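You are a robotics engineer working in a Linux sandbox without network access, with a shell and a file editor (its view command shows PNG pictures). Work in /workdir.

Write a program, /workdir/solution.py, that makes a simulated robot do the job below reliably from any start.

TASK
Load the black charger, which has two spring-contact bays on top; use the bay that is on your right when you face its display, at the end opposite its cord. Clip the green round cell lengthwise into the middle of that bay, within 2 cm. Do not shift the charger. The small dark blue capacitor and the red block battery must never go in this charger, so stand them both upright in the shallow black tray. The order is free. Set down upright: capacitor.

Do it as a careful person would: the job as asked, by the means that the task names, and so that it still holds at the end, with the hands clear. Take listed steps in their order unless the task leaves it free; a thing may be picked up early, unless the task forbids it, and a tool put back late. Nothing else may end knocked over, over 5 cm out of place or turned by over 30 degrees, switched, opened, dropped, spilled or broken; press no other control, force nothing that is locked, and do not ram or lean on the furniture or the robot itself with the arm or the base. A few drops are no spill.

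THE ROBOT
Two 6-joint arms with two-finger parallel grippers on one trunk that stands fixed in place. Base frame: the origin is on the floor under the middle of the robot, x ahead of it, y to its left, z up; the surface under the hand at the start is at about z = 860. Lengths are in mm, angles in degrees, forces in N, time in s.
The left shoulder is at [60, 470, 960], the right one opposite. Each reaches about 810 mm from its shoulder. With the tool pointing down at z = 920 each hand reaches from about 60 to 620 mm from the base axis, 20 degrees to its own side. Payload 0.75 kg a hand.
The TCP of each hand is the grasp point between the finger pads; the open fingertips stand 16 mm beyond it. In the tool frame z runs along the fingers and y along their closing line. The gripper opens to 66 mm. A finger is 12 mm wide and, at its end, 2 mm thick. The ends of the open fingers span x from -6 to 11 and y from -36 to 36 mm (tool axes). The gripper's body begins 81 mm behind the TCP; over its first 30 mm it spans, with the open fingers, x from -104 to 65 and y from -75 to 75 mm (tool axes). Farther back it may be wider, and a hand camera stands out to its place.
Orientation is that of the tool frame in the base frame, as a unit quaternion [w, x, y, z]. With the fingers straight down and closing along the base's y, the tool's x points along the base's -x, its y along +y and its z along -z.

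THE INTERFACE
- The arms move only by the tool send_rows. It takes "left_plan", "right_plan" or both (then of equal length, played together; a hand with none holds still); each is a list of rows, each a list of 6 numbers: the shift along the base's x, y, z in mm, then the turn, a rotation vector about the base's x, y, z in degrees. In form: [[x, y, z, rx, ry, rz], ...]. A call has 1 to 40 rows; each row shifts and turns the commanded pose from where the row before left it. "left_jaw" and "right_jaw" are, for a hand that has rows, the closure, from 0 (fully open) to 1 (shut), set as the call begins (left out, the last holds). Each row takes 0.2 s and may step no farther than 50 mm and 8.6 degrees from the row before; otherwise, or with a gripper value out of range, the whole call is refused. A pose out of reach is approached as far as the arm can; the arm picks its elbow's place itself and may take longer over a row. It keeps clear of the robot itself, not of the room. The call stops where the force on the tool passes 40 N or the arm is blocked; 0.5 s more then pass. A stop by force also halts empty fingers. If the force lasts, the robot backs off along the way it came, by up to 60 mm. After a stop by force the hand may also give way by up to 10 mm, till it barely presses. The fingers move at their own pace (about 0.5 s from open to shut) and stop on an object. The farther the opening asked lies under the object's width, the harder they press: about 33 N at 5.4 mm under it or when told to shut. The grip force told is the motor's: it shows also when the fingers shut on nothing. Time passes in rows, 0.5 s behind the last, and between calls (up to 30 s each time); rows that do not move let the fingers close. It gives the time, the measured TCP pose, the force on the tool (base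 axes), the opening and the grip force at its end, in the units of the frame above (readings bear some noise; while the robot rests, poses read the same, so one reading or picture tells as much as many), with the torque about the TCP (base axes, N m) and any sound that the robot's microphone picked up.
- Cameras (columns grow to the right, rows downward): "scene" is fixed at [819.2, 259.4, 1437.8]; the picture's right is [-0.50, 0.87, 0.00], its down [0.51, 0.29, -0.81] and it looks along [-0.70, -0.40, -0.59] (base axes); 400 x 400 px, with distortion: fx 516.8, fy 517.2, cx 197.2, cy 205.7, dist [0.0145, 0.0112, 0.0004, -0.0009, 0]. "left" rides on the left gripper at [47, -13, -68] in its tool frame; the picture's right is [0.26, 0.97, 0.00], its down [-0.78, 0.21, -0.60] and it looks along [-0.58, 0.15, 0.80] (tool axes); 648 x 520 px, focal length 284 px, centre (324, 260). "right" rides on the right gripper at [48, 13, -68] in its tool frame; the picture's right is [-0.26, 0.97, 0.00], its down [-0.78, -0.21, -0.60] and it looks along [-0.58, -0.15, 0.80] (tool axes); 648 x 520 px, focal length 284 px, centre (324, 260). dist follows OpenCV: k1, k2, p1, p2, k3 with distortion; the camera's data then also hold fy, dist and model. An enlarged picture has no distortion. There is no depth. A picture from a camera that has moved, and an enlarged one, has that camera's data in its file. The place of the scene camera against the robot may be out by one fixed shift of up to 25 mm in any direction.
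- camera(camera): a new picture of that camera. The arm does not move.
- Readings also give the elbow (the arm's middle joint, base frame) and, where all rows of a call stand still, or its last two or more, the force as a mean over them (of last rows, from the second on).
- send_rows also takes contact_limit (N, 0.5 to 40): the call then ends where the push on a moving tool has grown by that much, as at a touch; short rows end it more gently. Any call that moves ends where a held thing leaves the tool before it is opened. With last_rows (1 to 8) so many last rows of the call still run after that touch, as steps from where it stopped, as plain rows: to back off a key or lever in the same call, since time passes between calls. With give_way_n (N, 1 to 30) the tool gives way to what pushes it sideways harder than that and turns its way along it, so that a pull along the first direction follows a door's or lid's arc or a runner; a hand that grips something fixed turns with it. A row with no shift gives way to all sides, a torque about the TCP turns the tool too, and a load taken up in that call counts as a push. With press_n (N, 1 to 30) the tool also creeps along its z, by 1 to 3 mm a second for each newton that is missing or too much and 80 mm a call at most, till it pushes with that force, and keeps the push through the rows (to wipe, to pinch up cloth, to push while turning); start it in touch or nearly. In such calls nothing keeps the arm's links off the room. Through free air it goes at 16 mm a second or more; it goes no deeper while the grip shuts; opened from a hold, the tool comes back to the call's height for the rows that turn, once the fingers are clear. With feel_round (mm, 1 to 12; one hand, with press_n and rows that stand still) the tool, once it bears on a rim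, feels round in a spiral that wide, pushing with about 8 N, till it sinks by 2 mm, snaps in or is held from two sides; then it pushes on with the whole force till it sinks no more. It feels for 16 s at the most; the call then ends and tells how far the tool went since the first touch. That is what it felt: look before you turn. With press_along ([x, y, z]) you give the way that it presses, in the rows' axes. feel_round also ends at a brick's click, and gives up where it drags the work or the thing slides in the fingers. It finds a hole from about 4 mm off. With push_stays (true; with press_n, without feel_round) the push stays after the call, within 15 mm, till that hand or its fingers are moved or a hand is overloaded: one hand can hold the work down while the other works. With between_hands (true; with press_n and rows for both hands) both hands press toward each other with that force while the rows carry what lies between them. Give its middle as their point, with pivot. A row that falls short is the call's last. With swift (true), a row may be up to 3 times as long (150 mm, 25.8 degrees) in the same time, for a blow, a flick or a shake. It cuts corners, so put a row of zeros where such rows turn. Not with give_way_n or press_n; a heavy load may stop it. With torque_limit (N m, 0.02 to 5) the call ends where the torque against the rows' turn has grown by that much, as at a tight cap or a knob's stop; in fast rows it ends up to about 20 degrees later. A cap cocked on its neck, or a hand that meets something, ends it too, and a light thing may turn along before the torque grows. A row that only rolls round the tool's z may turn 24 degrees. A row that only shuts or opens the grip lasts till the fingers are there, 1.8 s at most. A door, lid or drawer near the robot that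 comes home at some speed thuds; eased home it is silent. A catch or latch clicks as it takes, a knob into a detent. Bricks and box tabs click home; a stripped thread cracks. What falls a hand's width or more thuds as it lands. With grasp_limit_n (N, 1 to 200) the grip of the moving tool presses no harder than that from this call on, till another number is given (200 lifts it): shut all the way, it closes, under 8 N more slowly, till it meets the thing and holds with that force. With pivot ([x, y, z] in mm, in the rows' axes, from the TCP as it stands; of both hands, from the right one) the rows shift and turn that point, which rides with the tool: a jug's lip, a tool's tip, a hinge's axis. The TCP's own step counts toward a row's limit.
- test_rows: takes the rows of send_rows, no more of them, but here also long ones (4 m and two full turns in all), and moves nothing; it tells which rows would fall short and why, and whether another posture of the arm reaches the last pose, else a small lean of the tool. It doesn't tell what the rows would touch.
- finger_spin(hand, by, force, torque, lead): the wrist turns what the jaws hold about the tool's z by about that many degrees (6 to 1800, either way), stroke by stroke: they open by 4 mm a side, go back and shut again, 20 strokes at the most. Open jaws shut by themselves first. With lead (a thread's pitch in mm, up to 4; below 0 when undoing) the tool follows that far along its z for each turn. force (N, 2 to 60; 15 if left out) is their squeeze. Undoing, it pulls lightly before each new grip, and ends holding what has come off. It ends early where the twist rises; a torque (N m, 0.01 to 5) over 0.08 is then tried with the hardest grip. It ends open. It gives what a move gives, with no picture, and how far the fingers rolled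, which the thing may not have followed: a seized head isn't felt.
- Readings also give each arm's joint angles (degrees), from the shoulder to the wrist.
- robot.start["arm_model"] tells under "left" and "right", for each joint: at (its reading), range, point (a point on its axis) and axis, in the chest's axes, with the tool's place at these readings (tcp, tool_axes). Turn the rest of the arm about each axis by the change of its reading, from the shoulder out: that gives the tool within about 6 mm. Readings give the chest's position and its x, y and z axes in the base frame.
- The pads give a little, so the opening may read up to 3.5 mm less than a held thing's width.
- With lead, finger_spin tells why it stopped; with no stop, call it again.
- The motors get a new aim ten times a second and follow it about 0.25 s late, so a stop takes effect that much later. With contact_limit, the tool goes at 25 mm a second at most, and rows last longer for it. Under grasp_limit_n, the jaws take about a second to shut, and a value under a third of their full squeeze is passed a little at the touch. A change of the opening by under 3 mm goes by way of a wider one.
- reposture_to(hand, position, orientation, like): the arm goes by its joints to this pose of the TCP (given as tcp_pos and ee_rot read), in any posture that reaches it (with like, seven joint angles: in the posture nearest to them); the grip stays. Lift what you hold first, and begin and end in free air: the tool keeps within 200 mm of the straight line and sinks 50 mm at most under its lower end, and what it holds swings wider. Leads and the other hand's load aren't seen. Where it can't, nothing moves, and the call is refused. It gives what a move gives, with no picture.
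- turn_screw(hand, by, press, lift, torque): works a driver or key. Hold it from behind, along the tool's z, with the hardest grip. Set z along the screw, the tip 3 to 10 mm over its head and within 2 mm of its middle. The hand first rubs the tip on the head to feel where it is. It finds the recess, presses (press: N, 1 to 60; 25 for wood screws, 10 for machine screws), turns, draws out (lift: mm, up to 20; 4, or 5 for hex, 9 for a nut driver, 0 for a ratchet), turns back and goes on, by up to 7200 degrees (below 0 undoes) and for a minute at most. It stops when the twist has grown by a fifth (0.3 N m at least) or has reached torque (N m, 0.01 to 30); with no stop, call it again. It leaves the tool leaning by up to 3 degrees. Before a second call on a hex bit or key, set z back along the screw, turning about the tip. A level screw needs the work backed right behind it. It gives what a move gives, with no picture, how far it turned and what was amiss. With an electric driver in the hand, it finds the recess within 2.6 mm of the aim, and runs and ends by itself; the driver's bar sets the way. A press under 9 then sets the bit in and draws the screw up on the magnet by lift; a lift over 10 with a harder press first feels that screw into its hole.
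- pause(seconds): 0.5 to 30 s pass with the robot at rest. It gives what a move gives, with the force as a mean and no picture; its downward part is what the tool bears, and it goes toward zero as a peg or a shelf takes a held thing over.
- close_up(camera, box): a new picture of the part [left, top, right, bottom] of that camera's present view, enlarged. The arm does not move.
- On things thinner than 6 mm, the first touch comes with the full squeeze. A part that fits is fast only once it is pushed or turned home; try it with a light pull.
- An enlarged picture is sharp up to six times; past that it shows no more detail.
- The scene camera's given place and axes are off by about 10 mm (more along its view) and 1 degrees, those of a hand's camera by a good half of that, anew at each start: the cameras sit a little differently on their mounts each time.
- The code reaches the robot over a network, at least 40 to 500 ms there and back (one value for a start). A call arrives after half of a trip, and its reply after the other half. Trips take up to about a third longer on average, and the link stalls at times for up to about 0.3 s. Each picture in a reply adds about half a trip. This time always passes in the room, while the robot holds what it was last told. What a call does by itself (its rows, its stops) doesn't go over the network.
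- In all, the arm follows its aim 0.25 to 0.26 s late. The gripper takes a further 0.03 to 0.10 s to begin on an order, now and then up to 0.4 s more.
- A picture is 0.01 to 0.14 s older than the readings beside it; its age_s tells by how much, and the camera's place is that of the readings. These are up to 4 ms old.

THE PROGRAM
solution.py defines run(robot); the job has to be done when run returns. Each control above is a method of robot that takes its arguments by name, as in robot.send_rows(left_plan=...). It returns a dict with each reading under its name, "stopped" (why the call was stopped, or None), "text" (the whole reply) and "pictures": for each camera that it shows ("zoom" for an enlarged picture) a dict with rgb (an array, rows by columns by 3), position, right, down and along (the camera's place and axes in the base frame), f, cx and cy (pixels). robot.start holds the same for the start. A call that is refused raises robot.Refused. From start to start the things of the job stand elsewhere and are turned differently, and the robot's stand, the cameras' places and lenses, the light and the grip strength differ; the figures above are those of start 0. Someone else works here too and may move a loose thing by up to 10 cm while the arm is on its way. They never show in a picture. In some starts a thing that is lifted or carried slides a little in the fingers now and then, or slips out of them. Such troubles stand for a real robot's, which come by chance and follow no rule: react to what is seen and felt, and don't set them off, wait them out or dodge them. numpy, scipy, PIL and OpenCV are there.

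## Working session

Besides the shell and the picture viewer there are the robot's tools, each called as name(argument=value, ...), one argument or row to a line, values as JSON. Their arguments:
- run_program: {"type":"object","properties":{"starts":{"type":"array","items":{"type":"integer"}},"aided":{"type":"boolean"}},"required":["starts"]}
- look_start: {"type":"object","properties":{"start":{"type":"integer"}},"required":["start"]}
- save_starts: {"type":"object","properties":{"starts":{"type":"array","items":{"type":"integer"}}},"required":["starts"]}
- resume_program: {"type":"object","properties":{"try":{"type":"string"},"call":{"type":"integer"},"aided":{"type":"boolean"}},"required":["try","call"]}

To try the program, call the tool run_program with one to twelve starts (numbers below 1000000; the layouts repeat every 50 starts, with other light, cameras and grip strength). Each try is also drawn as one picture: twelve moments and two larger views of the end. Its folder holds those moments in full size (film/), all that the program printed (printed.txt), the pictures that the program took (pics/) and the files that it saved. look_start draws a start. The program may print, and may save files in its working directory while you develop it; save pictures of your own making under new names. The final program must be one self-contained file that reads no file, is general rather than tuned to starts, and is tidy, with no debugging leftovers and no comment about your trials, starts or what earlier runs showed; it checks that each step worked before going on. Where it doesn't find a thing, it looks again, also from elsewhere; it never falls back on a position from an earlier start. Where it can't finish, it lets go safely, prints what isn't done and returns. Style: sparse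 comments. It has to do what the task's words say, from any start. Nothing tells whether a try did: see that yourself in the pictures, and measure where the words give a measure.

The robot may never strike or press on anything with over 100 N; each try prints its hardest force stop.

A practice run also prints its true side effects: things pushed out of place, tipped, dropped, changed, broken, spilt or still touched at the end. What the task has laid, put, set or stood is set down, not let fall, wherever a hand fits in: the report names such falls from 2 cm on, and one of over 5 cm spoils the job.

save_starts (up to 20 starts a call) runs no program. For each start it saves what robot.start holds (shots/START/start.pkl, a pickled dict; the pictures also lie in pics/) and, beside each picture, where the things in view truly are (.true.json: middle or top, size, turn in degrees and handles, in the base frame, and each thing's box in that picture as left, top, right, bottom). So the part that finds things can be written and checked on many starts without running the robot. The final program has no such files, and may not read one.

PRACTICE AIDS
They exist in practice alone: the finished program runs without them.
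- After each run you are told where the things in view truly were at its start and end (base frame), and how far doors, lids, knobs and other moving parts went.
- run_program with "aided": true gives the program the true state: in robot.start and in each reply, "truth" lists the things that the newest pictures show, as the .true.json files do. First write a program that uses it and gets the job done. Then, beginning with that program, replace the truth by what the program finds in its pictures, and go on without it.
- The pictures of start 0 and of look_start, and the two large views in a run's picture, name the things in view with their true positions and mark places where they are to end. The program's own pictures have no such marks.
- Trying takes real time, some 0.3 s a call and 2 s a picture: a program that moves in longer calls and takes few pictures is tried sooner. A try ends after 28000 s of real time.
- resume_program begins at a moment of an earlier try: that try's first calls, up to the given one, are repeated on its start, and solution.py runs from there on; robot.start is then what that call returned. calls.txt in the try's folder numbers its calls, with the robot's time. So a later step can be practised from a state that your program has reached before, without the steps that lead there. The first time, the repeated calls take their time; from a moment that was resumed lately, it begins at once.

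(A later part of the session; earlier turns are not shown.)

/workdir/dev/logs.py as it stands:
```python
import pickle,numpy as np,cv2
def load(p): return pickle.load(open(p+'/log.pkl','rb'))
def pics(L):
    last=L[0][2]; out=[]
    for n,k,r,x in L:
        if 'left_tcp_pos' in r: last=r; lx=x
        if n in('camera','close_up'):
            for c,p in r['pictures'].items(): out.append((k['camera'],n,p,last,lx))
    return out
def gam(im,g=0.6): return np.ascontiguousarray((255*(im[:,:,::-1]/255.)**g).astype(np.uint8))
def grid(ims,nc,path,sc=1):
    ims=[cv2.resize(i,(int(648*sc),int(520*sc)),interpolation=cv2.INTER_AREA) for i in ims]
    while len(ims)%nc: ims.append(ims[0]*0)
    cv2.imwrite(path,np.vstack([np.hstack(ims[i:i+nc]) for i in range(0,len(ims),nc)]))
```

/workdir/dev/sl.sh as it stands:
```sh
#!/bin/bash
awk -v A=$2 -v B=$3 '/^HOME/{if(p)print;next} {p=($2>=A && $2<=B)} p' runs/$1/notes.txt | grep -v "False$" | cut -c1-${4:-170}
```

```bash
cd /workdir && dev/sl.sh 034_start22014 0 215 190 | head -190; cat runs/034_start22014/printed.txt | head -30
```

```text
grip 4 24.1 0.1 [238.8 399.7 958.5] y0 p0 r0
learn 9 left charger share 0.93 155 miss [425.6  56.8  -1.1   0.1   2.9   2.5] surprise 1.0 True [442.7  55.9   2.4]
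learn 12 left charger share 0.99 142 miss [-0.5 -1.9 -0.4 -0.2  0.3 -0.3] surprise 1.2 True [441.4  52.3   0.2]
learn 15 left charger share 1.00 144 miss [-0.7 -0.1 -0.4 -0.1  0.   0. ] surprise 0.5 True [440.3  52.2  -0.4]
grip 23 24.0 0.1 [ 239.6 -400.1  959.8] y0 p0 r0
learn 31 right tray share 0.72 78 miss [452.1  73.9 -28.7   0.3  -1.2  87.5] surprise 6.8 True [446.5  64.2  87.5]
learn 34 right tray share 0.73 76 miss [-8.   1.4  3.2  1.3 -1.2  0.3] surprise 9.0 True [436.9  63.   89.7]
learn 41 right charger share 0.92 152 miss [-21.6  -5.4  25.3   0.4  -0.3   0.1] surprise 211.8 False [440.3  52.2  -0.4]
learn 42 right charger share 0.92 152 miss [-21.5  -5.2  25.4   0.5  -0.3   0.1] surprise 213.5 False [440.3  52.2  -0.4]
learn 42 right charger share 0.92 152 miss [-21.5  -5.2  25.4   0.5  -0.3   0.1] surprise 213.5 False [440.3  52.2  -0.4]
spot 44 right cell True [354.5  64.5 887.4] z [-0.  1.  0.] err [-9.5  1.5 20.4]
spot 51 scene capacitor True [236.7 128.5 873.8] z [-0.  0.  1.] err [-6.3 20.5 -1.2]
spot 55 left capacitor True [253.6 108.3 872.8] z [-0.  0.  1.] err [10.6  0.3 -2.2]
spot 59 scene battery True [247.3 231.7 886.7] z [-0. -0.  1.] err [-9.7 21.7  2.7]
spot 62 left battery True [265.8 209.2 883.5] z [-0. -0.  1.] err [ 8.8 -0.8 -0.5]
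spot 64 left battery True [265.7 208.8 883.9] z [-0. -0.  1.] err [ 8.7 -1.2 -0.1]
PLAN 64 battery left open 46 [264.2 208.3 884. ] y15 p14 r0 tray cost 6.1
spot 67 left battery True [265.3 211.4 882.7] z [ 0. -0.  1.] err [ 8.3  1.4 -1.3]
spot 71 left battery True [265.6 211.7 882.7] z [-0. -0.  1.] err [ 8.6  1.7 -1.3]
settle 71 [ 0.9 -0.8  0.5  0.2 -0.7 -0. ] F [2.  0.3 5.9]
settle 72 [-0.5  0.8 -0.5 -0.1 -0.1  0.1] F [ 2.2 -1.1  5.8]
grip 73 25.3 33.0 [264.3 210.6 883. ] y15 p14 r0
hold 76 share 1.00 [-1.4 -0.1  1.3] z [ 15.3   0.2 -55.2] err [ 7.6  1.5 -3.6] w 25.3
route 76 [264.6 210.4 941.7] y15 p14 r0 > [437.  108.  941.6] y90 p15 r0 [-0. -0.  0.]
learn 85 left tray share 0.93 53 miss [ 34.4 -13.5  -6.3   1.   -0.2 -89.9] surprise 22.3 True [470.5  51.2   0.1]
hold 87 share 1.00 [-1.8 -0.2  4.3] z [ 15.3  -0.2 -55.2] err [ 9.4  3.3 -2.3] w 25.3
spot 88 left cell True [374.5  67.  864.8] z [0. 1. 0.] err [10.5  4.  -2.2]
route 88 [ 401.1   65.  1012.7] y0 p-6 r-6 > [490.9  62.4 944.6] y164 p15 r0 [ 16.5 118.9  -0. ]
hold 94 share 1.00 [-2.1 -0.1  4.6] z [ 15.    0.1 -55.3] err [10.5  4.6 -1.4] w 25.3
spot 95 left capacitor True [254.5 113.1 872. ] z [ 0. -0.  1.] err [11.5  5.1 -3. ]
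settle 97 [-0.6  0.   0.9 -0.1  0.1  0.2] F [-18.6  16.8  -2.7]
grip 99 35.3 0.0 [504.5  51.6 886.3] y165 p15 r0
    ~ 100 CHARGER 428 50 883 yaw 0.0 tilt 0
learn 108 left tray share 0.83 52 miss [-51.3   0.2  -0.3  -0.1  -0.3  -0.8] surprise 0.1 True [419.2  51.4  -0.6]
learn 156 left tray share 0.82 69 miss [26.9  5.1 -5.   0.2  3.   0.9] surprise 19.5 True [447.1  58.8   0.2]
spot 164 left battery True [502.5  54.1 886.4] z [-0.2  0.   1. ] err [9.5 7.1 2.4]
ARRIVED 164 battery [55.4 -4.9  4.4] [-9.3  1.5 56.5] true [113. 247.  13.] [860.0, 908.0]
spot 167 scene capacitor True [236.7 128.4 873.8] z [-0. -0.  1.] err [-6.3 20.4 -1.2]
spot 170 left capacitor True [253.9 111.2 872.6] z [-0. -0.  1.] err [10.9  3.2 -2.4]
spot 173 left capacitor True [253.7 111.6 872.6] z [-0. -0.  1.] err [10.7  3.6 -2.4]
spot 176 left capacitor True [253.7 111.6 872.6] z [-0. -0.  1.] err [10.7  3.6 -2.4]
spot 179 left capacitor True [253.7 111.4 872.6] z [-0. -0.  1.] err [10.7  3.4 -2.4]
spot 182 left capacitor True [253.7 111.1 872.5] z [-0. -0.  1.] err [10.7  3.1 -2.5]
spot 185 left capacitor True [253.6 111.5 872.4] z [-0. -0.  1.] err [10.6  3.5 -2.6]
spot 187 left cell True [375.9  65.7 866.1] z [ 0.  1. -0.] err [11.9  2.7 -0.9]
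spot 190 left cell True [376.   65.7 867.4] z [0. 1. 0.] err [12.   2.7  0.4]
PLAN 190 cell left open 22 [376.2  65.7 866.4] y-90 p0 r10 bay cost 11.4
spot 193 left cell True [374.6  67.8 867.5] z [0. 1. 0.] err [10.6  4.8  0.5]
spot 198 left cell True [374.1  68.2 866.5] z [0. 1. 0.] err [10.1  5.2 -0.5]
settle 200 [ 0.8 -0.2  2.9  0.2 -0.5  0.2] F [-3.6  5.6  3.4]
    ~ 202 CHARGER 429 51 883 yaw 0.0 tilt 0
settle 204 [-0.5  1.1 -3.4  0.5  0.3  0.1] F [ 10.7 -17.4  -2.1]
grip 205 0.0 25.6 [374.4  66.6 874.2] y-90 p0 r10
grip 207 8.2 0.0 [374.2  66.8 873.9] y-90 p0 r10
spot 211 left cell True [376.6  67.9 866. ] z [-0.  1.  0.] err [10.6  4.9 -1. ]
grip 213 66.0 0.1 [361.1  67.5 938.1] y-90 p0 r10
solution.py:1271: RuntimeWarning: invalid value encountered in scalar subtract
  margin = min(option[0] for option in options) - relay.costs.min() - grasp.cost - detour
TROUBLE 170 no hand has a safe way to move the capacitor
TROUBLE 173 no hand has a safe way to move the capacitor
TROUBLE 176 no hand has a safe way to move the capacitor
TROUBLE 179 no hand has a safe way to move the capacitor
TROUBLE 182 no hand has a safe way to move the capacitor
TROUBLE 187 no hand has a safe way to move the cell
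TROUBLE 205 the fingers closed to 0 mm on the cell
TROUBLE 211 no hand has a safe way to move the cell
TROUBLE 282 no hand has a safe way to move the battery
TROUBLE 289 no hand has a safe way to move the battery
TROUBLE 296 no hand has a safe way to move the battery
TROUBLE 303 no hand has a safe way to move the battery
TROUBLE 310 no hand has a safe way to move the battery
TROUBLE 367 the left hand can't set the capacitor down as it holds it
TROUBLE 473 the capacitor never showed twice in the same place
TROUBLE 574 the capacitor never showed twice in the same place
TROUBLE 676 the capacitor never showed twice in the same place
TROUBLE 769 the capacitor never showed twice in the same place
TROUBLE 808 no hand has a safe way to move the battery
TROUBLE 815 no hand has a safe way to move the battery
TROUBLE 818 no hand has a safe way to move the battery
TROUBLE 821 no hand has a safe way to move the battery
TROUBLE 824 no hand has a safe way to move the battery
TROUBLE 924 the capacitor never showed twice in the same place
TROUBLE 1017 the capacitor never showed twice in the same place
TROUBLE 1114 the capacitor never showed twice in the same place
TROUBLE 1202 the capacitor never showed twice in the same place
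TROUBLE 1285 the capacitor never showed twice in the same place
```

```bash
cd /workdir && cat src/40_fixtures.py src/20_view.py
```

```text
# ---------------------------------------------------------------- charger and tray

class Fixture:
    """Something that stays level on the bench. Its frame lies in the middle of its top; `place` is x, y and heading."""

    def __init__(self):
        self.place, self.known = np.zeros(3), False
        self.body = box_corners((*-self.half, -self.height), (*self.half, 0))

    def pose_at(self, place):
        return Pose((place[0], place[1], TABLE + self.height), turn(Z * place[2]))

    @property
    def pose(self):
        return self.pose_at(self.place)

    @property
    def box(self):
        return Box(self.pose, self.body[0], self.body[-1])

    def covers(self, point, margin=0.0):
        return self.known and np.all(np.abs(self.pose.inverse()(point)[:2]) < self.half + margin)

    def outline(self, eye):
        """Top or bottom edge of each side. A side seen at a glancing angle mirrors the bench, so its top edge shows."""
        samples, inside = [], self.top * Z - 8 * Z
        for normal, way in ((X, Y), (-X, Y), (Y, X), (-Y, X)):
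            facing = unit(eye - normal * self.top) @ normal
            for corner, used in ((self.top, facing < 0.4), (self.foot, facing > 0.22)):
                middle = (normal + Z) * corner
                if used:
                    samples += along(middle - way * corner, middle + way * corner, "grey", inside, 4.0, self.radius)
        return samples

    def search(self, view, count=3):
        """Places where a grey patch of this size lies on the bench, the likeliest first."""
        grid = level_grid((140, -620), (720, 620), TABLE + self.height / 2, 4)
        evidence = (np.float32(view.mask("grey")) - view.mask("bench")) * (view.hidden == 0)
        evidence = view.sample(evidence, view.project(grid), 0)
        patch = level_grid((-128, -128), (129, 129), 0, 4)
        scores = []
        for yaw in range(0, 180, 10):
            outside = (np.abs(patch @ turn(Z * yaw))[..., :2] - self.half).max(axis=-1)
            core, rim = outside < -2, (outside > 10) & (outside < 32)
            scores.append(cv2.filter2D(evidence, -1, np.float32(core / core.sum() - rim / rim.sum())))
        best, yaws, poses = np.max(scores, axis=0), 10 * np.argmax(scores, axis=0), []
        while len(poses) < count and best.max() > 0.7:
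            index = np.unravel_index(best.argmax(), best.shape)
            poses.append(self.pose_at((*grid[index][:2], yaws[index])))
            best[np.linalg.norm(grid - grid[index], axis=-1) < 70] = 0
        return poses

    def fit(self, view, guess, slack):
        """`slack` is the doubt that the arm's errors leave in a pose seen there."""
        spread = np.minimum([14, 14, 14, 4, 4, 6], 1.5 * slack + [14, 14, 1, 0.4, 0.4, 6])
        roughs = [fit_edges(view, guess, self.rough_edges, spread, reaches) for reaches in ([14, 8, 5, 3], [4, 3])]
        fits = [fit_edges(view, rough.pose, self.edges, 2 * spread, [2.5, 1.5, 1, 0.6]) for rough in roughs]
        return max(fits, key=lambda fit: fit.count)


class Tray(Fixture):
    name, half, height, floor = "tray", np.array([75.0, 55.0]), 22.0, TABLE + 3.8
    top, foot, radius = np.array([74.5, 54.5, -0.5]), np.array([74.0, 54.0, -20.0]), 10.0
    least_share, least_count, blur = 0.72, 45, np.array([1.2] * 3 + [0.8] * 3)

    def edges(self, eye):
        return self.outline(eye)

    rough_edges = edges

    def walls(self):
        ends = [Box(self.pose, (x - 2, -55, -22), (x + 2, 55, 0)) for x in (-73, 73)]
        return ends + [Box(self.pose, (-75, y - 2, -22), (75, y + 2, 0)) for y in (-53, 53)]

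    def guesses(self, view, guess):
        flipped = self.known and guess.R[:, 0] @ self.pose.R[:, 0] < 0
        return [guess @ Pose(shift, turn(Z * 180 * flipped)) for shift in (0 * X, 24 * X, -24 * X, 24 * Y, -24 * Y)]


class Charger(Fixture):
    """The display faces its -y; the cord and the two plus marks are at its +y, so the right bay lies at +x."""

    name, half, height, floor = "charger", np.array([42.0, 48.0]), 42.5, TABLE + 42.5
    top, foot, radius = np.array([41.8, 47.7, -0.3]), np.array([41.4, 47.6, -38.0]), 4.0
    marks = np.array([[-17.5, 34.36, 0], [17.5, 34.36, 0]])
    least_share, least_count, blur = 0.65, 55, np.array([0.4] * 3 + [0.2] * 3)

    def in_bay(self, rise, slope):
        """Pose of a cell in the right bay, plus to plus, raised above its seat and with its minus end sloping up."""
        return self.pose @ Pose((17.5, 0, 0.5 + rise), turn(-X * (90 + slope)))

    @property
    def seated(self):
        return self.in_bay(0, 0)

    def contacts(self):
        return [Box(self.pose, (x - 5, y - 2, 0), (x + 5, y + 2, 6)) for x in (-17.5, 17.5) for y in (-26, 26)]

    def deck_edges(self, eye):
        """The two plus marks and, from near by, the seams across the deck at both ends of the bays."""
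        samples = []
        for mark, quarter in itertools.product(self.marks, range(4)):
            stroke, side = turn(Z * 90 * quarter)[:, :2].T
            for flank in (mark - 0.79 * side, mark + 0.79 * side):
                samples += along(flank + 1.1 * stroke, flank + 2.7 * stroke, "light", mark + 2 * stroke, 0.8, 0)
            samples.append((mark + 3.09 * stroke, side, "light", mark))
        for y, (left, right), side in itertools.product((-26.35, 26.35), ((-41, -27), (-8, 8), (27, 41)), (-0.5, 0.5)):
            if np.linalg.norm(eye - Y * y) < 150:
                inside = np.array([left, y + 20 * side, 0])
                samples += along((left, y + side, -0.1), (right, y + side, -0.1), "faint", inside, 4.0)
        return samples

    def rough_edges(self, eye):
        """Without the display's side where that shows, since the display's frame looks like an outline."""
        return [sample for sample in self.outline(eye) if sample[0][1] > -47 or eye[1] > -47] + self.deck_edges(eye)

    def edges(self, eye):
        samples = self.outline(eye) + self.deck_edges(eye)
        for x, outward in ((-26.24, -1), (-8.7, 1), (8.7, -1), (26.24, 1)):
            if (eye[0] - x) * outward < -0.12 * eye[2]:
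                samples += along((x, -23, -0.2), (x, 23, -0.2), "light", np.array([x + 9 * outward, 0, 0]), 4.0)
        return samples

    def guesses(self, view, guess):
        """Poses in which two white marks of the right size and spacing lie on a grey box."""
        size = int(1.6 * view.scale(guess.p)) * 2 + 3
        light = view.channel("light")
        ground = cv2.morphologyEx(light, cv2.MORPH_OPEN, np.ones((size, size), np.uint8))
        white = (light - ground > 0.3) & (light > 1.45 * ground) & (light > 0.7) & (np.abs(view.channel("red")) < 0.7)
        _, _, stats, centres = cv2.connectedComponentsWithStats(np.uint8(white & (view.hidden == 0)))
        grey = np.where(view.hidden, np.nan, view.mask("grey"))

        def greyness(points):
            return np.nanmean(np.r_[0, view.sample(grey, view.project(points)[None])[0]])

        marks, hits = [], []
        for (_, _, width, height, area), centre in zip(stats[1:], centres[1:] + 0.5):
            point = view.on_level(centre, guess.p[2])
            scale = view.scale(point)
            right_size = 3 < max(width, height) / scale < 11 and 3 < area / scale ** 2 < 40
            if right_size and greyness(point + ring(6, 0)) > 0.75:
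                marks.append(point)
        top = level_grid((-36, -42), (37, 43), 0, 12).reshape(-1, 3)
        for a, b in itertools.permutations(marks[:40], 2):
            if 30 < np.linalg.norm(b - a) < 40:
                middle = (a + b) / 2
                pose = Pose(middle, turn(Z * heading(b - a))) @ Pose(-self.marks.mean(axis=0))
                if greyness(pose(top)) > 0.8:
                    body, grown = (view.silhouette(pose(self.body), margin * view.scale(middle)) for margin in (0, 8))
                    hits.append((np.nanmean(grey[body > 0]) - np.nanmean(np.r_[1, grey[grown > body]]), pose))
        poses = [pose for _, pose in sorted(hits, key=lambda hit: -hit[0])]
        if not self.known:
            return poses[:4]
        kept = Pose(guess.p, self.pose.R)
        shifts = sorted((seen - mark for seen in marks for mark in kept(self.marks)), key=np.linalg.norm)
        poses = [pose for pose in poses if pose.R[:, 1] @ kept.R[:, 1] > 0.5][:2]
        return poses + [kept] + [kept.moved(shift) for shift in shifts[:2] if np.linalg.norm(shift) < 15]

# ---------------------------------------------------------------- pictures

TABLE_TINT = np.exp([0.16, 0.0, -0.30])
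MIXES = {"grey": (-2.0, 0, 1.5), "green": (-2.0, 2.0, 0), "light": (0.33, 0.33, 0.33), "faint": (0.9, 0.9, 0.9),
         "dark": (-0.5, -0.5, 0.25)}


def table_colour(rgb):
    """Median colour of the tan bench top in a picture."""
    log = np.log(rgb[::3, ::3].astype(np.float32) + 6)
    a, b = log[..., 0] - log[..., 1], log[..., 1] - log[..., 2]
    tan = (a > 0.02) & (a < 0.35) & (b > 0.14) & (b < 0.55) & (log[..., 1] > 4.2)
    return np.exp(np.median(log[tan], axis=0)) if tan.mean() > 0.03 else None


def coloured(name, rgb):
    """Which of these white-balanced colours are of the named kind."""
    red, green, blue = np.moveaxis(np.log(rgb), -1, 0)
    a, b = red - green, green - blue
    return {"green": lambda: (a < -0.2) & (b > 0.08) & (b < 0.75),
            "red": lambda: (a > 0.45) & (b < 0.5),
            "blue": lambda: (b < -0.14) & (a > -0.22) & (a < 0.15) & (green < -0.35),
            "pale": lambda: (np.abs(a) < 0.16) & (np.abs(b - 0.04) < 0.14) & (green > -0.55),
            "grey": lambda: ((a + b < 0.24) | (green < -0.95)) & (a < 0.3) & (a > -0.15) & (b > -0.2),
            "bench": lambda: (a > -0.02) & (a < 0.4) & (a + b > 0.24) & (green > -0.9)}[name]()


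def camera_pose(picture):
    axes = np.transpose([picture[name] for name in ("right", "down", "along")])
    return Pose(picture["position"], Rotation.from_matrix(axes).as_matrix())


class View:
    """A picture, white-balanced on the bench top, with its camera's pose."""

    def __init__(self, picture, pose, table):
        self.pose, self.f = pose, picture["f"]
        self.centre = np.array([picture["cx"], picture["cy"]], float)
        rgb = picture["rgb"]
        if "dist" in picture:
            lens = np.array([[self.f, 0, self.centre[0]], [0, self.f, self.centre[1]], [0, 0, 1]])
            rgb = cv2.undistort(rgb, lens, np.array(picture["dist"], float))
        seen = table_colour(rgb)
        level = table[1] if seen is None else seen[1]
        gain = TABLE_TINT * table[1] / table / level
        self.rgb = (cv2.GaussianBlur(rgb.astype(np.float32), (0, 0), 0.8) + 6) * gain.astype(np.float32)
        self.size = np.array(rgb.shape[1::-1])
        self.hidden = np.zeros(rgb.shape[:2], np.uint8)

    def project(self, points):
        v = (np.asarray(points, float) - self.pose.p) @ self.pose.R
        return v[..., :2] / np.maximum(v[..., 2:], 1.0) * self.f + self.centre

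    def ray(self, pixels):
        v = (np.asarray(pixels, float) - self.centre) / self.f
        return np.concatenate([v, np.ones_like(v[..., :1])], axis=-1) @ self.pose.R.T

    def on_level(self, pixels, z):
        ray = self.ray(pixels)
        return self.pose.p + ray * (z - self.pose.p[2]) / np.minimum(ray[..., 2:], -1e-3)

    def scale(self, point):
        """Pixels per mm at a point."""
        return self.f / max((point - self.pose.p) @ self.pose.R[:, 2], 1.0)

    def channel(self, name):
        if name == "red":
            return np.minimum(2 * np.log(self.rgb[..., 0] / self.rgb[..., 1]), 1.3)
        return self.rgb @ np.float32(MIXES[name])

    def mask(self, name):
        return coloured(name, self.rgb)

    def detail(self):
        """How far each pixel's brightness stands out from that around it."""
        light = np.log(self.channel("light") + 0.1)
        return np.abs(cv2.GaussianBlur(light, (0, 0), 1.5) - cv2.GaussianBlur(light, (0, 0), 4))

    def sample(self, image, pixels, outside=np.nan):
        xy = np.float32(pixels - 0.5)
        return cv2.remap(np.float32(image), xy[..., 0], xy[..., 1], cv2.INTER_LINEAR, borderValue=outside)

    def sees(self, points):
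        pixels = self.project(np.atleast_2d(points))
        return self.sample(self.hidden, pixels[None], 1)[0] == 0

    def shows_whole(self, pixels):
        """Whether a patch stays clear of the hand and of the picture's border."""
        around = cv2.convexHull(pixels) + np.float32(ring(10, 0, 8)[:, :2])
        return not self.sample(self.hidden, around, 1).any()

    def silhouette(self, points, margin=0.0):
        hull = cv2.convexHull(np.int32(np.clip(self.project(points), -4000, 4000)))
        image = cv2.fillConvexPoly(np.zeros_like(self.hidden), hull, 1)
        if margin >= 0.5:
            cv2.polylines(image, [hull], True, 1, int(2 * margin))
        return image

    def hide(self, points, margin=0.0):
        self.hidden |= self.silhouette(points, margin)


def along(a, b, channel, inside, spacing=3.0, trim=1.0):
    """Sample points on a straight edge; the channel is high towards `inside`, or has any step if that is None."""
    a, b = np.array(a, float), np.array(b, float)
    length, way = np.linalg.norm(b - a), unit(b - a)
    count = max(1, round((length - 2 * trim) / spacing))
    return [(a + way * (trim + (length - 2 * trim) * (i + 0.5) / count), way, channel, inside) for i in range(count)]


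def outline(points, eye, channel, spacing=3.0):
    """Sample points on the outline of a convex body as seen from `eye`."""
    middle = points.mean(axis=0)
    view = (points - eye) @ turn_between(Z, unit(middle - eye))
    hull = points[cv2.convexHull(np.float32(1000 * view[:, :2] / view[:, 2:]), returnPoints=False)[:, 0]]
    samples = []
    for a, b in zip(hull, np.roll(hull, 1, axis=0)):
        samples += along(a, b, channel, middle, spacing / np.linalg.norm(np.cross(unit(b - a), unit(a - eye))), 0)
    return samples


def find_edges(view, pose, samples, reach, least):
    """For each sample, the nearest strong step across its edge: model points, normals, pixels found, number visible."""
    points, ways = (np.array([s[i] for s in samples]) for i in (0, 1))
    signed = np.array([s[3] is not None for s in samples])
    inside = np.array([s[0] if s[3] is None else s[3] for s in samples])
    channels = np.array([s[2] for s in samples])
    pixels = view.project(pose(points))
    normals = unit(view.project(pose(points + 0.1 * ways)) - pixels) @ [[0, -1], [1, 0]]
    normals[np.sum(normals * (view.project(pose(points + 0.02 * (inside - points))) - pixels), axis=1) > 0] *= -1
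    offsets = np.arange(-reach - 2, reach + 2.01, 0.5)
    lines = pixels[:, None] + offsets[None, :, None] * normals[:, None]
    profile = np.zeros(lines.shape[:2], np.float32)
    for name in set(channels):
        profile[channels == name] = view.sample(view.channel(name), lines[channels == name])
    profile[view.sample(view.hidden, lines, 1) > 0] = np.nan
    steps, offsets = profile[:, :-6] - profile[:, 6:], offsets[3:-3]
    visible = np.isfinite(steps[:, len(offsets) // 2])
    steps = np.nan_to_num(np.where(signed[:, None], steps, np.abs(steps)))
    score = np.sqrt(np.maximum(steps, 0)) * (1 - 0.4 * (offsets / offsets[-1]) ** 2)
    best = score.argmax(axis=1)
    peak = steps[np.arange(len(best)), best]
    weight = np.maximum(steps - 0.6 * peak[:, None], 0) * (np.abs(offsets - offsets[best, None]) <= 2.5)
    found = pixels + normals * (weight @ offsets / np.maximum(weight.sum(axis=1), 1e-9))[:, None]
    good = visible & (peak > least) & (best > 0) & (best < len(offsets) - 1)
    return points[good], normals[good], found[good], visible.sum()


class Fit:
    def __init__(self, pose, share=0.0, count=0, information=np.zeros((6, 6))):
        self.pose, self.share, self.count, self.information = pose, share, count, information


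def fit_edges(view, pose, model, spread, reaches, least=0.1):
    """Moves a model onto the picture's edges; `spread` is the doubt in its pose (mm, degrees), `reaches` in mm."""
    start, prior = pose, np.diag(1 / np.square(spread)) if np.ndim(spread) == 1 else np.linalg.inv(spread)
    for reach in reaches:
        reach = max(reach * view.scale(pose.p), 2.0)
        points, normals, found, visible = find_edges(view, pose, model(pose.inverse()(view.pose.p)), reach, least)
        if len(points) < 8:
            return Fit(start)
        for width in (max(reach / share, 1.0) for share in (1, 1.5, 2, 3, 4)):
            def miss(trial):
                return np.sum((view.project(trial(points)) - found) * normals, axis=1)
            error = miss(pose)
            slopes = np.array([miss(pose.moved(d[:3], d[3:])) - error for d in 0.01 * np.eye(6)]).T / 0.01
            weight = 1 / (1 + (error / width) ** 2) ** 2 / (3 + width)
            information = slopes.T @ (slopes * weight[:, None])
            step = -np.linalg.solve(information + prior, slopes.T @ (weight * error) + prior @ start.step_to(pose))
            pose = pose.moved(step[:3], step[3:])
    count = int(np.sum(np.abs(error) < max(1.5, 0.42 * view.scale(pose.p))))
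    return Fit(pose, count / max(visible, 1), count, information)
```

```bash
cd /workdir && cat src/10_geom.py src/30_arm.py; cat dev/mk.py dev/show.py; ls dev
```

```text
"""Clips the green cell into the charger's right bay and stands the capacitor and the block battery in the tray."""
import functools
import itertools

import cv2
import numpy as np
from scipy.spatial.transform import Rotation

X, Y, Z = np.eye(3)
TABLE = 860.0
HANDS = ("left", "right")


class Trouble(Exception):
    pass


# ---------------------------------------------------------------- geometry

def unit(v):
    v = np.asarray(v, float)
    return v / np.maximum(np.linalg.norm(v, axis=-1, keepdims=True), 1e-12)


def turn(degrees):
    """Rotation matrix of a rotation vector in degrees."""
    v = np.radians(np.asarray(degrees, float))
    x, y, z = unit(v)
    angle, k = np.linalg.norm(v), np.array([[0, -z, y], [z, 0, -x], [-y, x, 0]])
    return np.eye(3) + np.sin(angle) * k + (1 - np.cos(angle)) * k @ k


def turn_of(matrix):
    return Rotation.from_matrix(matrix).as_rotvec(degrees=True)


def angle_between(a, b):
    return np.degrees(np.arccos(np.clip(np.sum(unit(a) * unit(b), axis=-1), -1, 1)))


def turn_between(a, b):
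    return turn(unit(np.cross(a, b)) * angle_between(a, b))


def heading(v):
    return np.degrees(np.arctan2(v[1], v[0]))


class Pose:
    def __init__(self, p=(0, 0, 0), R=np.eye(3)):
        self.p, self.R = np.array(p, float), np.array(R, float)

    def __matmul__(self, other):
        return Pose(self.R @ other.p + self.p, self.R @ other.R)

    def __call__(self, points):
        return np.asarray(points, float) @ self.R.T + self.p

    def inverse(self):
        return Pose(-self.R.T @ self.p, self.R.T)

    def moved(self, shift=(0, 0, 0), degrees=(0, 0, 0)):
        return Pose(self.p + shift, turn(degrees) @ self.R)

    def step_to(self, other):
        return np.r_[other.p - self.p, turn_of(other.R @ self.R.T)]


class Box:
    def __init__(self, pose, low, high):
        self.pose, self.low, self.high = pose, np.array(low, float), np.array(high, float)
        self.top = pose(box_corners(low, high))[:, 2].max()

    def distance(self, points):
        local = (points - self.pose.p) @ self.pose.R
        outside = local - np.clip(local, self.low, self.high)
        return np.sqrt(np.einsum("...i,...i", outside, outside))


def level_grid(low, high, z, step):
    x, y = np.meshgrid(np.arange(low[0], high[0], step), np.arange(low[1], high[1], step))
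    return np.dstack([x, y, np.full_like(x, z, dtype=float)])


def box_corners(low, high):
    return np.array(list(itertools.product(*zip(low, high))), float)


def ring(radius, z, count=24):
    a = np.linspace(0, 2 * np.pi, count, endpoint=False)
    return np.c_[radius * np.cos(a), radius * np.sin(a), np.full(count, z)]


def rounded_rectangle(half_x, half_y, radius, z):
    arc = ring(radius, z, 16) @ turn(Z * 11.25).T
    return arc + np.sign(arc) * [half_x - radius, half_y - radius, 0]



# ---------------------------------------------------------------- arms

JOINTS = [0, 1, 3, 4, 5, 6]
DOWN = turn(Y * 180)
TIP_AT = np.array([3.5, 0.0, 17.0])
FULL_OPENING = 66.0
LONGEST_STRETCH = 583.0
STIFFNESS = np.radians([100, 265, 227, 40, 50, 15]) * 1000


def finger(opening, side, height=62.0):
    """Corners of one finger in the tip frame, whose origin lies between the fingertips."""
    return np.array([(x, side * (opening / 2 + y), -h) for h in (0, height)
                     for x in (5 + 0.194 * h, -5 - 0.353 * h) for y in (0.1 * h, 1.6 + 0.457 * h)])


def knuckle(opening, side):
    """The rounded base of a finger."""
    section = np.vstack([ring(19, 0, 12)[:, :2] + [2, -66], [[-40, -55], [-40, -100]]])
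    return np.array([(x, side * (opening / 2 + y), z) for x, z in section for y in (11, 66)])


class Arm:
    """Kinematics and motion of one arm. Poses are true poses of the tip frame; joint angles are as read."""

    def __init__(self, robot, name):
        self.robot, self.name, self.sign = robot, name, 1 if name == "left" else -1
        model = robot.start["arm_model"][name]
        chest = Pose(robot.start["chest position"], np.transpose(robot.start["chest axes"]))
        self.at, self.range = np.array(model["at"])[JOINTS], np.array(model["range"])[JOINTS]
        self.pivots = chest(np.array(model["point"])[JOINTS])
        self.axes = unit(np.array(model["axis"])[JOINTS] @ chest.R.T)
        self.rest = chest @ Pose(model["tcp"], Rotation.from_matrix(np.transpose(model["tool_axes"])).as_matrix())
        self.shoulder, self.waist_sign = self.pivots[1], np.sign(self.axes[0, 2])
        self.roll_sign = np.sign(self.axes[5] @ self.rest.R[:, 2])
        self.errors = np.zeros(12)
        self.play_side, self.push, self.halted = np.zeros(6), np.zeros(3), None
        self.load, self.held = None, None
        self.read(robot.start)
        self.mount = self.tip.inverse() @ camera_pose(robot.start["pictures"][name])

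    def read(self, reply):
        w, x, y, z = reply[self.name + "_ee_rot"]
        pose = Pose(reply[self.name + "_tcp_pos"], Rotation.from_quat([x, y, z, w]).as_matrix())
        self.q = self.invert(pose, np.array(reply[self.name + "_joint angles"])[JOINTS])
        self.opening = reply[self.name + "_grip_width"]

    def chain(self, q):
        """TCP pose for joint angles, with each joint's axis and a point on it."""
        link, axes, pivots = Pose(), [], []
        for axis, pivot, angle in zip(self.axes, self.pivots, q - self.at):
            axes.append(link.R @ axis)
            pivots.append(link(pivot))
            rotation = turn(axis * angle)
            link = link @ Pose(pivot - rotation @ pivot, rotation)
        return link @ self.rest, np.array(axes), np.array(pivots)

    def invert(self, goal, q):
        for _ in range(30):
            pose, axes, pivots = self.chain(q)
            miss = pose.step_to(goal) * [1, 1, 1, 3, 3, 3]
            if np.abs(miss).max() < 0.01:
                break
            slopes = np.vstack([np.radians(np.cross(axes, pose.p - pivots)).T, 3 * axes.T])
            step = np.linalg.solve(slopes.T @ slopes + 1e-3 * np.eye(6), slopes.T @ miss)
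            q = q + step * min(1, 20 / np.abs(step).max())
        return q

    def tip_at(self, q, errors=None):
        errors = self.errors if errors is None else errors
        return self.chain(q + errors[:6])[0] @ Pose(TIP_AT + errors[6:9], turn(errors[9:]))

    @property
    def tip(self):
        return self.tip_at(self.q)

    def solve(self, pose, seed=None):
        """Joint angles for a tip pose, or None where the arm can't take it."""
        tcp = pose @ Pose(TIP_AT + self.errors[6:9], turn(self.errors[9:])).inverse()
        if seed is None:
            seed = np.array([self.waist_sign * heading(tcp.p - self.shoulder), 15, 75, 0, 80, 0])
            seed[5] = turn_of(self.chain(seed)[0].R.T @ tcp.R)[2] * self.roll_sign
            q = self.invert(tcp, seed) - self.errors[:6]
            q[5] = (q[5] + 180) % 360 - 180
        else:
            q = self.invert(tcp, seed + self.errors[:6]) - self.errors[:6]
        exact = np.abs(self.tip_at(q).step_to(pose)).max() < 0.5
        return q if exact and np.all(q > self.range[:, 0] + 4) and np.all(q < self.range[:, 1] - 4) else None

    def posture(self, positions, rotations):
        """For tip poses: the distance from shoulder to wrist, the wrist's bend, and how far it is rolled either way."""
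        pointing = rotations[..., 2]
        span = positions - pointing * (200 + TIP_AT[2]) - self.shoulder
        stretch = np.linalg.norm(span, axis=-1)
        upper, lower = (np.linalg.norm(self.pivots[2] - self.pivots[end]) for end in (1, 4))
        droop = np.arccos(np.clip((lower ** 2 + stretch ** 2 - upper ** 2) / (2 * lower * stretch), -1, 1))[..., None]
        forearm = np.cos(droop) * unit(span) + np.sin(droop) * unit(np.cross(span, np.cross(span, Z)))
        roll = angle_between(np.cross(forearm, pointing), rotations[..., 1])
        return stretch, angle_between(forearm, pointing) - self.errors[4], roll

    def above(self, pose, height, way=Z):
        """A pose raised by a height along a way; drawn in or leant back where the arm couldn't take it otherwise."""
        limit = max(self.posture(pose.p, pose.R)[0], LONGEST_STRETCH - 10)
        pose, inward = pose.moved(way * height / way[2]), unit((self.shoulder - pose.p) * [1, 1, 0])
        pose = pose.moved(1.08 * max(self.posture(pose.p, pose.R)[0] - limit, 0) * inward)
        for _ in range(20):
            if self.posture(pose.p, pose.R)[1] > 120:
                pose = pose.moved(degrees=np.cross(Z, inward))
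        return pose

    def backed(self, pose, height):
        return self.above(pose, height, pose.R[:, 2])

    def aim(self, q, side, push):
        """The command that holds the joints at q against their sag and friction while the tip pushes with a force."""
        pose, axes, pivots = self.chain(q)
        wrist, hand = (-np.cross(axes, lever)[:, 2] for lever in ((pivots[4] - pivots) / 100, pose.R[:, 2]))
        sag = wrist * [0, 0.25, 0.16, 0, 0, 0] + hand * [0, 0.35, 0, 0.75, 0.72, 0]
        play = np.array([0.14, 0.52 + 0.14 * wrist[1], 0.42, 0.12, 0.28, 0.12])
        strain = np.cross(axes, pose(TIP_AT) - pivots) @ push / STIFFNESS
        return self.chain(q - sag + side * play + strain)[0]

    def line(self, q, goal, speed, bend=np.zeros(3)):
        """Joint angles along a line to a tip pose, one set for each row; the wrist rolls the way its range allows."""
        start = self.tip_at(q)
        end = self.solve(goal, q if np.linalg.norm(start.step_to(goal)[3:]) < 30 else None)
        if end is None:
            raise Trouble(f"the {self.name} hand can't reach {goal.p.round()}")
        roll = turn_of((turn_between(start.R[:, 2], goal.R[:, 2]) @ start.R).T @ goal.R)[2]
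        by_joints = (end[5] - q[5]) * self.roll_sign - (end[0] - q[0]) * self.waist_sign
        roll += 360 * round((by_joints - roll) / 360)
        lean = turn_of(goal.R @ turn(-Z * roll) @ start.R.T)
        rows = max(np.linalg.norm(goal.p - start.p + 3 * bend) / (0.2 * speed), (abs(roll) + np.linalg.norm(lean)) / 7)
        shares = np.linspace(0, 1, int(rows) + 2)[1:]
        if rows > 1:
            shares = np.r_[shares[0] / 3, shares[:-1], 1 - shares[0] / 3, 1]
        path = [q]
        for t in shares:
            point = start.p + t * (goal.p - start.p + 4 * (1 - t) * bend)
            step = self.solve(Pose(point, turn(t * lean) @ start.R @ turn(Z * t * roll)), path[-1])
            if step is None:
                return [q + t * (end - q) for t in shares]
            path.append(step)
        return path[1:]

    def send(self, rows, **options):
        reply = self.robot.send_rows(**{self.name + "_plan": [[float(v) for v in row] for row in rows]}, **options)
        self.read(reply)
        return reply

    def play(self, path, push=np.zeros(3), aimed=None, **options):
        """Sends a path of joint angles as rows; along it the tip's push goes over to the given force (N).

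        `aimed` are the joint angles last aimed at, for a hand that something keeps from getting there."""
        q, side = self.q if aimed is None else aimed, self.play_side
        command, rows = self.halted or self.aim(q, side, self.push), []
        for point, force in zip(path, np.linspace(self.push, push, len(path) + 1)[1:]):
            side = np.where(np.abs(point - q) > 0.04, np.sign(point - q), side)
            target, q = self.aim(point, side, force), point
            step = command.step_to(target)
            parts = int(max(np.linalg.norm(step[:3]) / 49, np.linalg.norm(step[3:]) / 8.5)) + 1
            rows += [step / parts] * parts
            command = target
        self.play_side, self.push, self.halted = side, push, None
        for first in range(0, len(rows), 40):
            stopped = self.send(rows[first:first + 40], **options)["stopped"]
            if stopped:
                self.play_side, self.push, self.halted = np.zeros(6), np.zeros(3), self.chain(self.q)[0]
                raise Trouble(f"the {self.name} hand was stopped: {stopped}")

    def move(self, *goals, speed=150.0, **options):
        path = [self.q]
        for goal in goals:
            path += self.line(path[-1], goal, speed)
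        self.play(path[1:], **options)

    def nudge(self, miss, weights):
        """One small correction, by those joints that spoil it least with their friction."""
        _, axes, pivots = self.chain(self.q)
        slopes = np.vstack([np.radians(np.cross(axes, self.tip.p - pivots)).T, axes.T]) * weights[:, None]
        choices = []
        for moving in itertools.product((0, 1), repeat=6):
            used = slopes * moving
            step = np.linalg.solve(used.T @ used + 0.01 * np.eye(6), used.T @ miss)
            scatter = np.where(step * self.play_side > 0, 0.05, [0.1, 0.2, 0.25, 0.12, 0.15, 0.12])
            choices.append((np.sum((miss - used @ step) ** 2) + np.sum((used * scatter) ** 2), step))
        self.play([self.q + min(choices, key=lambda choice: choice[0])[1]])

    def settle(self, goal, within, tries, vertical=0.7):
        """Corrects what the soft joints left over; `vertical` is how much the height counts."""
        weights = np.array([1, 1, vertical, 0.5, 0.5, 0.5])
        for _ in range(tries):
            miss = self.tip.step_to(goal) * weights
            if np.linalg.norm(miss) > within:
                self.nudge(miss, weights)

    def jaw(self, opening):
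        return {self.name + "_jaw": float(np.clip(1 - opening / FULL_OPENING, 0, 1))}

    def grip(self, opening, rows=1, **options):
        self.send([np.zeros(6)] * rows, **self.jaw(opening), **options)
import sys,glob,base64,zlib
parts=[open(f).read() for f in sorted(glob.glob('src/*.py'))]
src=''.join(parts)
for a,b in (('print(trouble)','report(trouble)'),('surprise = miss','surprise = self.surprise = miss'),('        if not np.isfinite(cost):','        self.cost = cost\n        if not np.isfinite(cost):'),('        score, pose = max(fits','        self.fits = fits\n        score, pose = max(fits')):
    assert a in src,a
    src=src.replace(a,b)
parts=[src,open('dev/rec.py').read()]
if len(sys.argv)>2: parts.append('SNAP=%r\n'%base64.b64encode(zlib.compress(open(sys.argv[2],'rb').read())).decode())
parts.append(open(sys.argv[1]).read())
open('solution.py','w').write(''.join(parts)); compile(''.join(parts),'s','exec')
exec(open('dev/env.py').read())
run=sorted(glob.glob('runs/%s*'%sys.argv[1]))[0]; R={r['n']:r for r in records(run)}
ims=[]
for n in map(int,sys.argv[2:]):
    im=gam(rgb(R[n]),0.7); im=cv2.resize(im,(648,520)); label(im,str(n)+R[n]['cam'][0]); ims.append(im)
grid(ims,3 if len(ims)>4 else 2,'pics/show.png',0.75 if len(ims)>4 else 1)
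a1.py
a10.py
a11.py
a12.py
a2.py
a3.py
a4.py
a5.py
a6.py
a7.py
a8.py
a9.py
b1.py
b10.py
b11.py
b2.py
b3.py
b4.py
b5.py
b6.py
b7.py
b8.py
b9.py
base.py
c1.py
c2.py
c3.py
c4.py
c5.py
c6.py
cell.sh
charger.py
d1.py
d2.py
d3.py
d4.py
e10.py
e11.py
e12.py
e13.py
e14.py
e2.py
e3.py
e4.py
e5.py
e6.py
e7.py
e8.py
e9.py
ed.py
ends1.pkl
ends2.pkl
env.py
err.pkl
f1.py
f2.py
f3.pkl
f3.py
f4.py
f5.py
f6.py
f7.py
fing.pkl
kin.py
lay.pkl
logs.py
m1.png
m2.png
m3.png
mk.py
mkp.py
mont.py
none.py
o1.py
p1.py
p2.py
p3.py
p4.py
rec.py
rep.py
show.py
sightings.pkl
sl.sh
src_v1
src_v2
src_v3
src_v4
src_v5
src_v6
src_v7
summ.py
summ2.py
t.png
t1.py
t2.py
t3.py
tile.py
```

```bash
cd /workdir && cat dev/env.py dev/rec.py dev/none.py | head -170; python3 dev/show.py 034_start22014 28 29 30 31 33 34; head -45 runs/034_start22014/calls.txt | cut -c1-120
```

```text
import sys,glob,time,json; sys.path.insert(0,'dev')
from logs import *
for f in sorted(glob.glob('src/*.py')): exec(compile(open(f).read(),f,'exec'))
np.set_printoptions(precision=2,suppress=True,linewidth=170)
def draw(im,view,pose,samples,col=(0,0,255)):
    for u in view.project(pose([s[0] for s in samples])):
        cv2.circle(im,tuple(((u-.5)*16).astype(int)),24,col,-1,cv2.LINE_AA,4)
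def hull(im,view,P,col=(0,0,255)):
    cv2.polylines(im,[cv2.convexHull(np.int32(np.clip(view.project(P),-4000,4000)))],True,col,1)
def label(im,t): cv2.putText(im,t,(5,30),0,0.9,(0,255,255),2)
def records(run):
    R=pickle.load(open(run+'/rec.pkl','rb')); files=sorted(f for f in glob.glob(run+'/pics/*.png') if not f.split('/')[-1].startswith('000'))
    files=files[len(files)-len(R):]
    for r,f in zip(R,files): r['file']=f
    return R
def rgb(r): return cv2.imread(r['file'])[:,:,::-1]
def view_of(r,pose=None):
    p=dict(r['pic'],rgb=rgb(r)); v=View(p,pose or Pose(*r['pose']),r['table'])
    if r['tip']:
        for side,part in itertools.product((1,-1),(finger,knuckle)): v.hide(Pose(*r['tip'])(part(r['opening'],side)),v.f/110)
    return v

def hide_green(v):
    m=np.uint8(v.mask('green'))*(v.hidden==0); n,l,st,_=cv2.connectedComponentsWithStats(np.uint8(m))
    if n>1 and st[1:,4].max()>300:
        k=1+st[1:,4].argmax(); v.hidden|=cv2.dilate(np.uint8(l==k),np.ones((21,21),np.uint8))
    return v


# ======== practice recorder
import pickle, time
np.set_printoptions(precision=1, suppress=True, linewidth=170)
WATCH = {'cell charger': 'CHARGER', 'antistatic tray': 'TRAY'}; REC = []; TRUTH = {}; NOTES = []
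def note(*a):
    NOTES.append(' '.join(str(x) for x in a))
class Spy:
    def __init__(s, robot):
        s.robot, s.start, s.Refused, s.n, s.t = robot, robot.start, robot.Refused, 0, 0; s.take(robot.start)
    holding = False
    def take(s, r):
        if 'left_grip_force' in r: s.was, s.holding = s.holding, max(r['left_grip_force'], r['right_grip_force']) > 10
        for t in r.get('truth', []) or []:
            if 'centre' in t:
                o = TRUTH.get(t['name']); key = lambda t: (t['centre'], t.get('yaw'), t.get('tilt'))
                if o and key(o) != key(t) and (t['name'] in WATCH or t['name'] not in NAMES.values() and not any(w in t['name'] for w in ('spring', 'bay', 'cord', 'tray')) and np.abs(np.subtract(o['centre'], t['centre'])).max() > 1.5 or t['name'] in NAMES.values() and np.abs(np.subtract(o['centre'], t['centre'])).max() > 2.5 and not s.holding): note('    ~', s.n, WATCH.get(t['name'], t['name']), *np.int32(t['centre']), 'yaw', t.get('yaw'), 'tilt', t.get('tilt'))
                TRUTH[t['name']] = t
        s.t = r.get('time_s', s.t); s.last = r
    def __getattr__(s, name):
        def f(**k):
            r = getattr(s.robot, name)(**k); s.n += 1; s.take(r)
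            if r.get('stopped'): note('  STOP', s.n, r['stopped'])
            if name == 'send_rows':
                s.reply = r
                for line in r['text'].splitlines():
                    if 'sound' in line.lower() or 'click' in line or 'thud' in line: note('  SOUND', s.n, line)
            return r
        return f
_look = Room.look
def look(self, arm=None, box=None, at_load=False):
    v = _look(self, arm, box, at_load); pic = list(self.robot.last['pictures'].values())[0]; v.index = len(REC)
    REC.append(dict(n=self.robot.n, cam=arm.name if arm else 'scene', pic={k: x for k, x in pic.items() if k != 'rgb'}, pose=(v.pose.p, v.pose.R), table=self.table[arm.name if arm else 'scene'],
        tip=(arm.tip.p, arm.tip.R) if arm else None, opening=arm.opening if arm else None, q=arm.q if arm else None, truth=dict(TRUTH), zoom=box is not None, state=self.state.copy()))
    return v
Room.look = look
_learn = Room.learn
def learn(self, fixture, view, fit):
    before = fixture.pose.step_to(fit.pose); ok = _learn(self, fixture, view, fit)
    note('learn', self.robot.n, view.arm.name, fixture.name, 'share %.2f' % fit.share, fit.count, 'miss', before, 'surprise %.1f' % self.surprise, ok, fixture.place)
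    return ok
Room.learn = learn
def finish():
    pickle.dump(REC, open('rec.pkl', 'wb')); open('notes.txt', 'w').write('\n'.join(NOTES) + '\n')
NAMES = {'cell': 'rechargeable cell', 'capacitor': 'capacitor', 'battery': 'block battery', 'charger': 'cell charger', 'tray': 'antistatic tray'}
def tr(name):
    t = TRUTH.get(NAMES[name]); return None if t is None else {k: v for k, v in t.items() if k not in ('name', 'box', 'size', 'handles')}
def tp(name):
    t = TRUTH.get(NAMES[name]); return np.full(3, np.nan) if t is None else np.array(t['centre'])
def ds(p): return '%s y%d p%d r%d' % (p.p, heading(-p.R[:, 0]), np.degrees(np.arcsin(p.R[2, 0])), np.degrees(np.arcsin(p.R[2, 1])))
def wrap(cls, name, after):
    f = getattr(cls, name)
    def g(self, *a, **k):
        r = f(self, *a, **k); after(self, r, *a, **k); return r
    setattr(cls, name, g)
wrap(Room, 'spot', lambda s, r, arm, t, view=None, **k: note('spot', s.robot.n, arm.name if arm else 'scene', t.name, r, *((t.pose.p, 'z', t.pose.R[:, 2], 'err', t.pose.p - tp(t.name)) if r else ())))
wrap(Planner, 'plan', lambda s, r: note('PLAN', s.room.robot.n, s.thing.name, r[0].name, 'open', r[1].opening, ds(r[2]), r[3].kind, 'cost %.1f' % s.cost))
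wrap(Planner, 'route', lambda s, r, *a: note('route', s.room.robot.n, ds(r[0]), '>', ds(r[1]), r[2]))
wrap(Arm, 'settle', lambda s, r, goal, *a, **k: note('settle', s.robot.n, s.tip.step_to(goal), 'F', np.array(s.robot.reply[s.name + '_force'])))
wrap(Arm, 'grip', lambda s, r, *a, **k: note('grip', s.robot.n, s.opening, s.robot.reply[s.name + '_grip_force'], ds(s.tip)))
wrap(Job, 'check_hold', lambda s, r, arm: note('hold', s.room.robot.n, 'share', ' '.join('%.2f' % f[0] for f in s.fits), arm.held.p, 'z', arm.held.R[:, 2] * 57.3, 'err', arm.tip(arm.held.p) - tp(arm.load.name), 'w', arm.opening))

def snapshot(job, name):
    room = job.room; st = room.robot.start; P = lambda p: None if p is None else (p.p, p.R); room.heights()
    start = {k: v for k, v in st.items() if k not in ('pictures', 'text', 'truth')}
    start['pictures'] = {c: dict(p, rgb=np.zeros((6, 6, 3), np.uint8)) for c, p in st['pictures'].items()}
    d = dict(start=start, n=room.robot.n, table=room.table, state=room.state, doubt=room.doubt, empty=np.packbits(room.clutter.empty), things=[P(t.pose) for t in room.things],
             busy=room.busy and room.arms.index(room.busy), arms=[(P(a.mount), a.play_side, a.load and room.things.index(a.load), P(a.held), a.q, a.opening) for a in room.arms])
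    pickle.dump(d, open(name + '.pkl', 'wb')); note('SNAPSHOT', name, room.robot.n)
def restore(robot, text):
    import base64, zlib
    d = pickle.loads(zlib.decompress(base64.b64decode(text))); robot.start = d['start']; robot.n = d['n']; P = lambda p: None if p is None else Pose(*p)
    job = Job(robot); room = job.room; room.table = d['table']; room.state[:] = d['state']; room.doubt = d['doubt']; room.charger.known = room.tray.known = True
    room.clutter.empty[:] = np.unpackbits(d['empty'])[:room.clutter.empty.size].reshape(room.clutter.empty.shape)
    for t, p in zip(room.things, d['things']): t.pose = P(p)
    room.busy = None if d['busy'] is None else room.arms[d['busy']]
    for a, (m, ps, l, h, q, o) in zip(room.arms, d['arms']): a.mount, a.play_side, a.load, a.held, a.q, a.opening = P(m), ps, None if l is None else room.things[l], P(h), q, o
    return job

wrap(Job, 'arrived', lambda s, r, t: note('ARRIVED' if r else 'not yet', s.room.robot.n, t.name, s.fixture_for(t).pose.inverse()(t.pose.p), t.pose.R[:, 2] * 57.3, 'true', tp(t.name) - tp(s.fixture_for(t).name), (tr(t.name) or {}).get('foot_top_z')))
wrap(Planner, 'plan_press', lambda s, r: note('PRESS', s.room.robot.n, r[0].name, ds(r[1]), 'stretch %d' % r[0].posture(r[1].p, r[1].R)[0]))
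wrap(Arm, 'play', lambda s, r, path, push=None, **k: push is not None and note('push', s.robot.n, push, s.tip.p, np.array(s.robot.reply[s.name + '_force']), 'w', s.opening, s.robot.reply[s.name + '_grip_force'], 'true', tp('cell') - tp('charger')))
wrap(Job, 'push_home', lambda s, r, arm, home, inward, rise: note('HOME', r, home.p, 'rise %.1f' % rise))
_lg = Job.let_go
def let_go(s, arm, gap):
    c = s.room.charger
    if c.covers(arm.tip.p): note('LAY', s.room.robot.n, 'model', c.pose.inverse()(s.room.things[2].pose.p), 'true', tp('cell') - tp('charger'), (tr('cell') or {}).get('foot_top_z'))
    _lg(s, arm, gap)
Job.let_go = let_go
_print = print
def print(*a):
    note('PRINT', *a); _print(*a)
def report(t):
    import traceback
    print('TROUBLE', RB[0].n, str(t)[:110]) if isinstance(t, Trouble) else (note(traceback.format_exc()), print('BUG', repr(t)), abort())
RB = []
class Abort(BaseException): pass
def abort(): raise Abort()
_run = run
def run(robot):
    robot = Spy(robot); RB[:] = [robot]
    try: _run(robot)
    except Abort: pass
    except Exception:
        import traceback; note(traceback.format_exc()); _print('CRASH')
    finally: note('END', robot.n, robot.t); finish()

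1 3.1 s send_rows
2 6.4 s send_rows
3 6.6 s camera
4 8.2 s send_rows
5 8.4 s camera
6 8.7 s camera
7 12.8 s send_rows
8 12.9 s camera
9 13.5 s close_up
10 18.4 s send_rows
11 18.6 s camera
12 19.1 s close_up
13 26.4 s send_rows
14 26.5 s camera
15 26.9 s close_up
16 28.9 s camera
17 31.3 s send_rows
18 31.4 s camera
19 31.9 s close_up
20 36.4 s send_rows
21 38.1 s send_rows
22 38.3 s camera
23 40.1 s send_rows
24 40.3 s camera
25 40.6 s camera
26 45.2 s send_rows
27 45.4 s camera
28 45.9 s close_up
29 51.0 s send_rows
30 51.2 s camera
31 51.6 s close_up
32 58.5 s send_rows
33 58.7 s camera
34 59.1 s close_up
35 65.8 s send_rows
36 66.0 s camera
37 66.5 s close_up
38 67.8 s close_up
39 70.7 s send_rows
40 70.8 s camera
41 71.2 s close_up
42 72.2 s close_up
43 73.3 s camera
44 73.6 s close_up
45 75.1 s cameraTraceback (most recent call last):
  File "/workdir/dev/show.py", line 5, in <module>
    im=gam(rgb(R[n]),0.7); im=cv2.resize(im,(648,520)); label(im,str(n)+R[n]['cam'][0]); ims.append(im)
           ~~~^^^^^^
  File "<string>", line 16, in rgb
KeyError: 'file'
```

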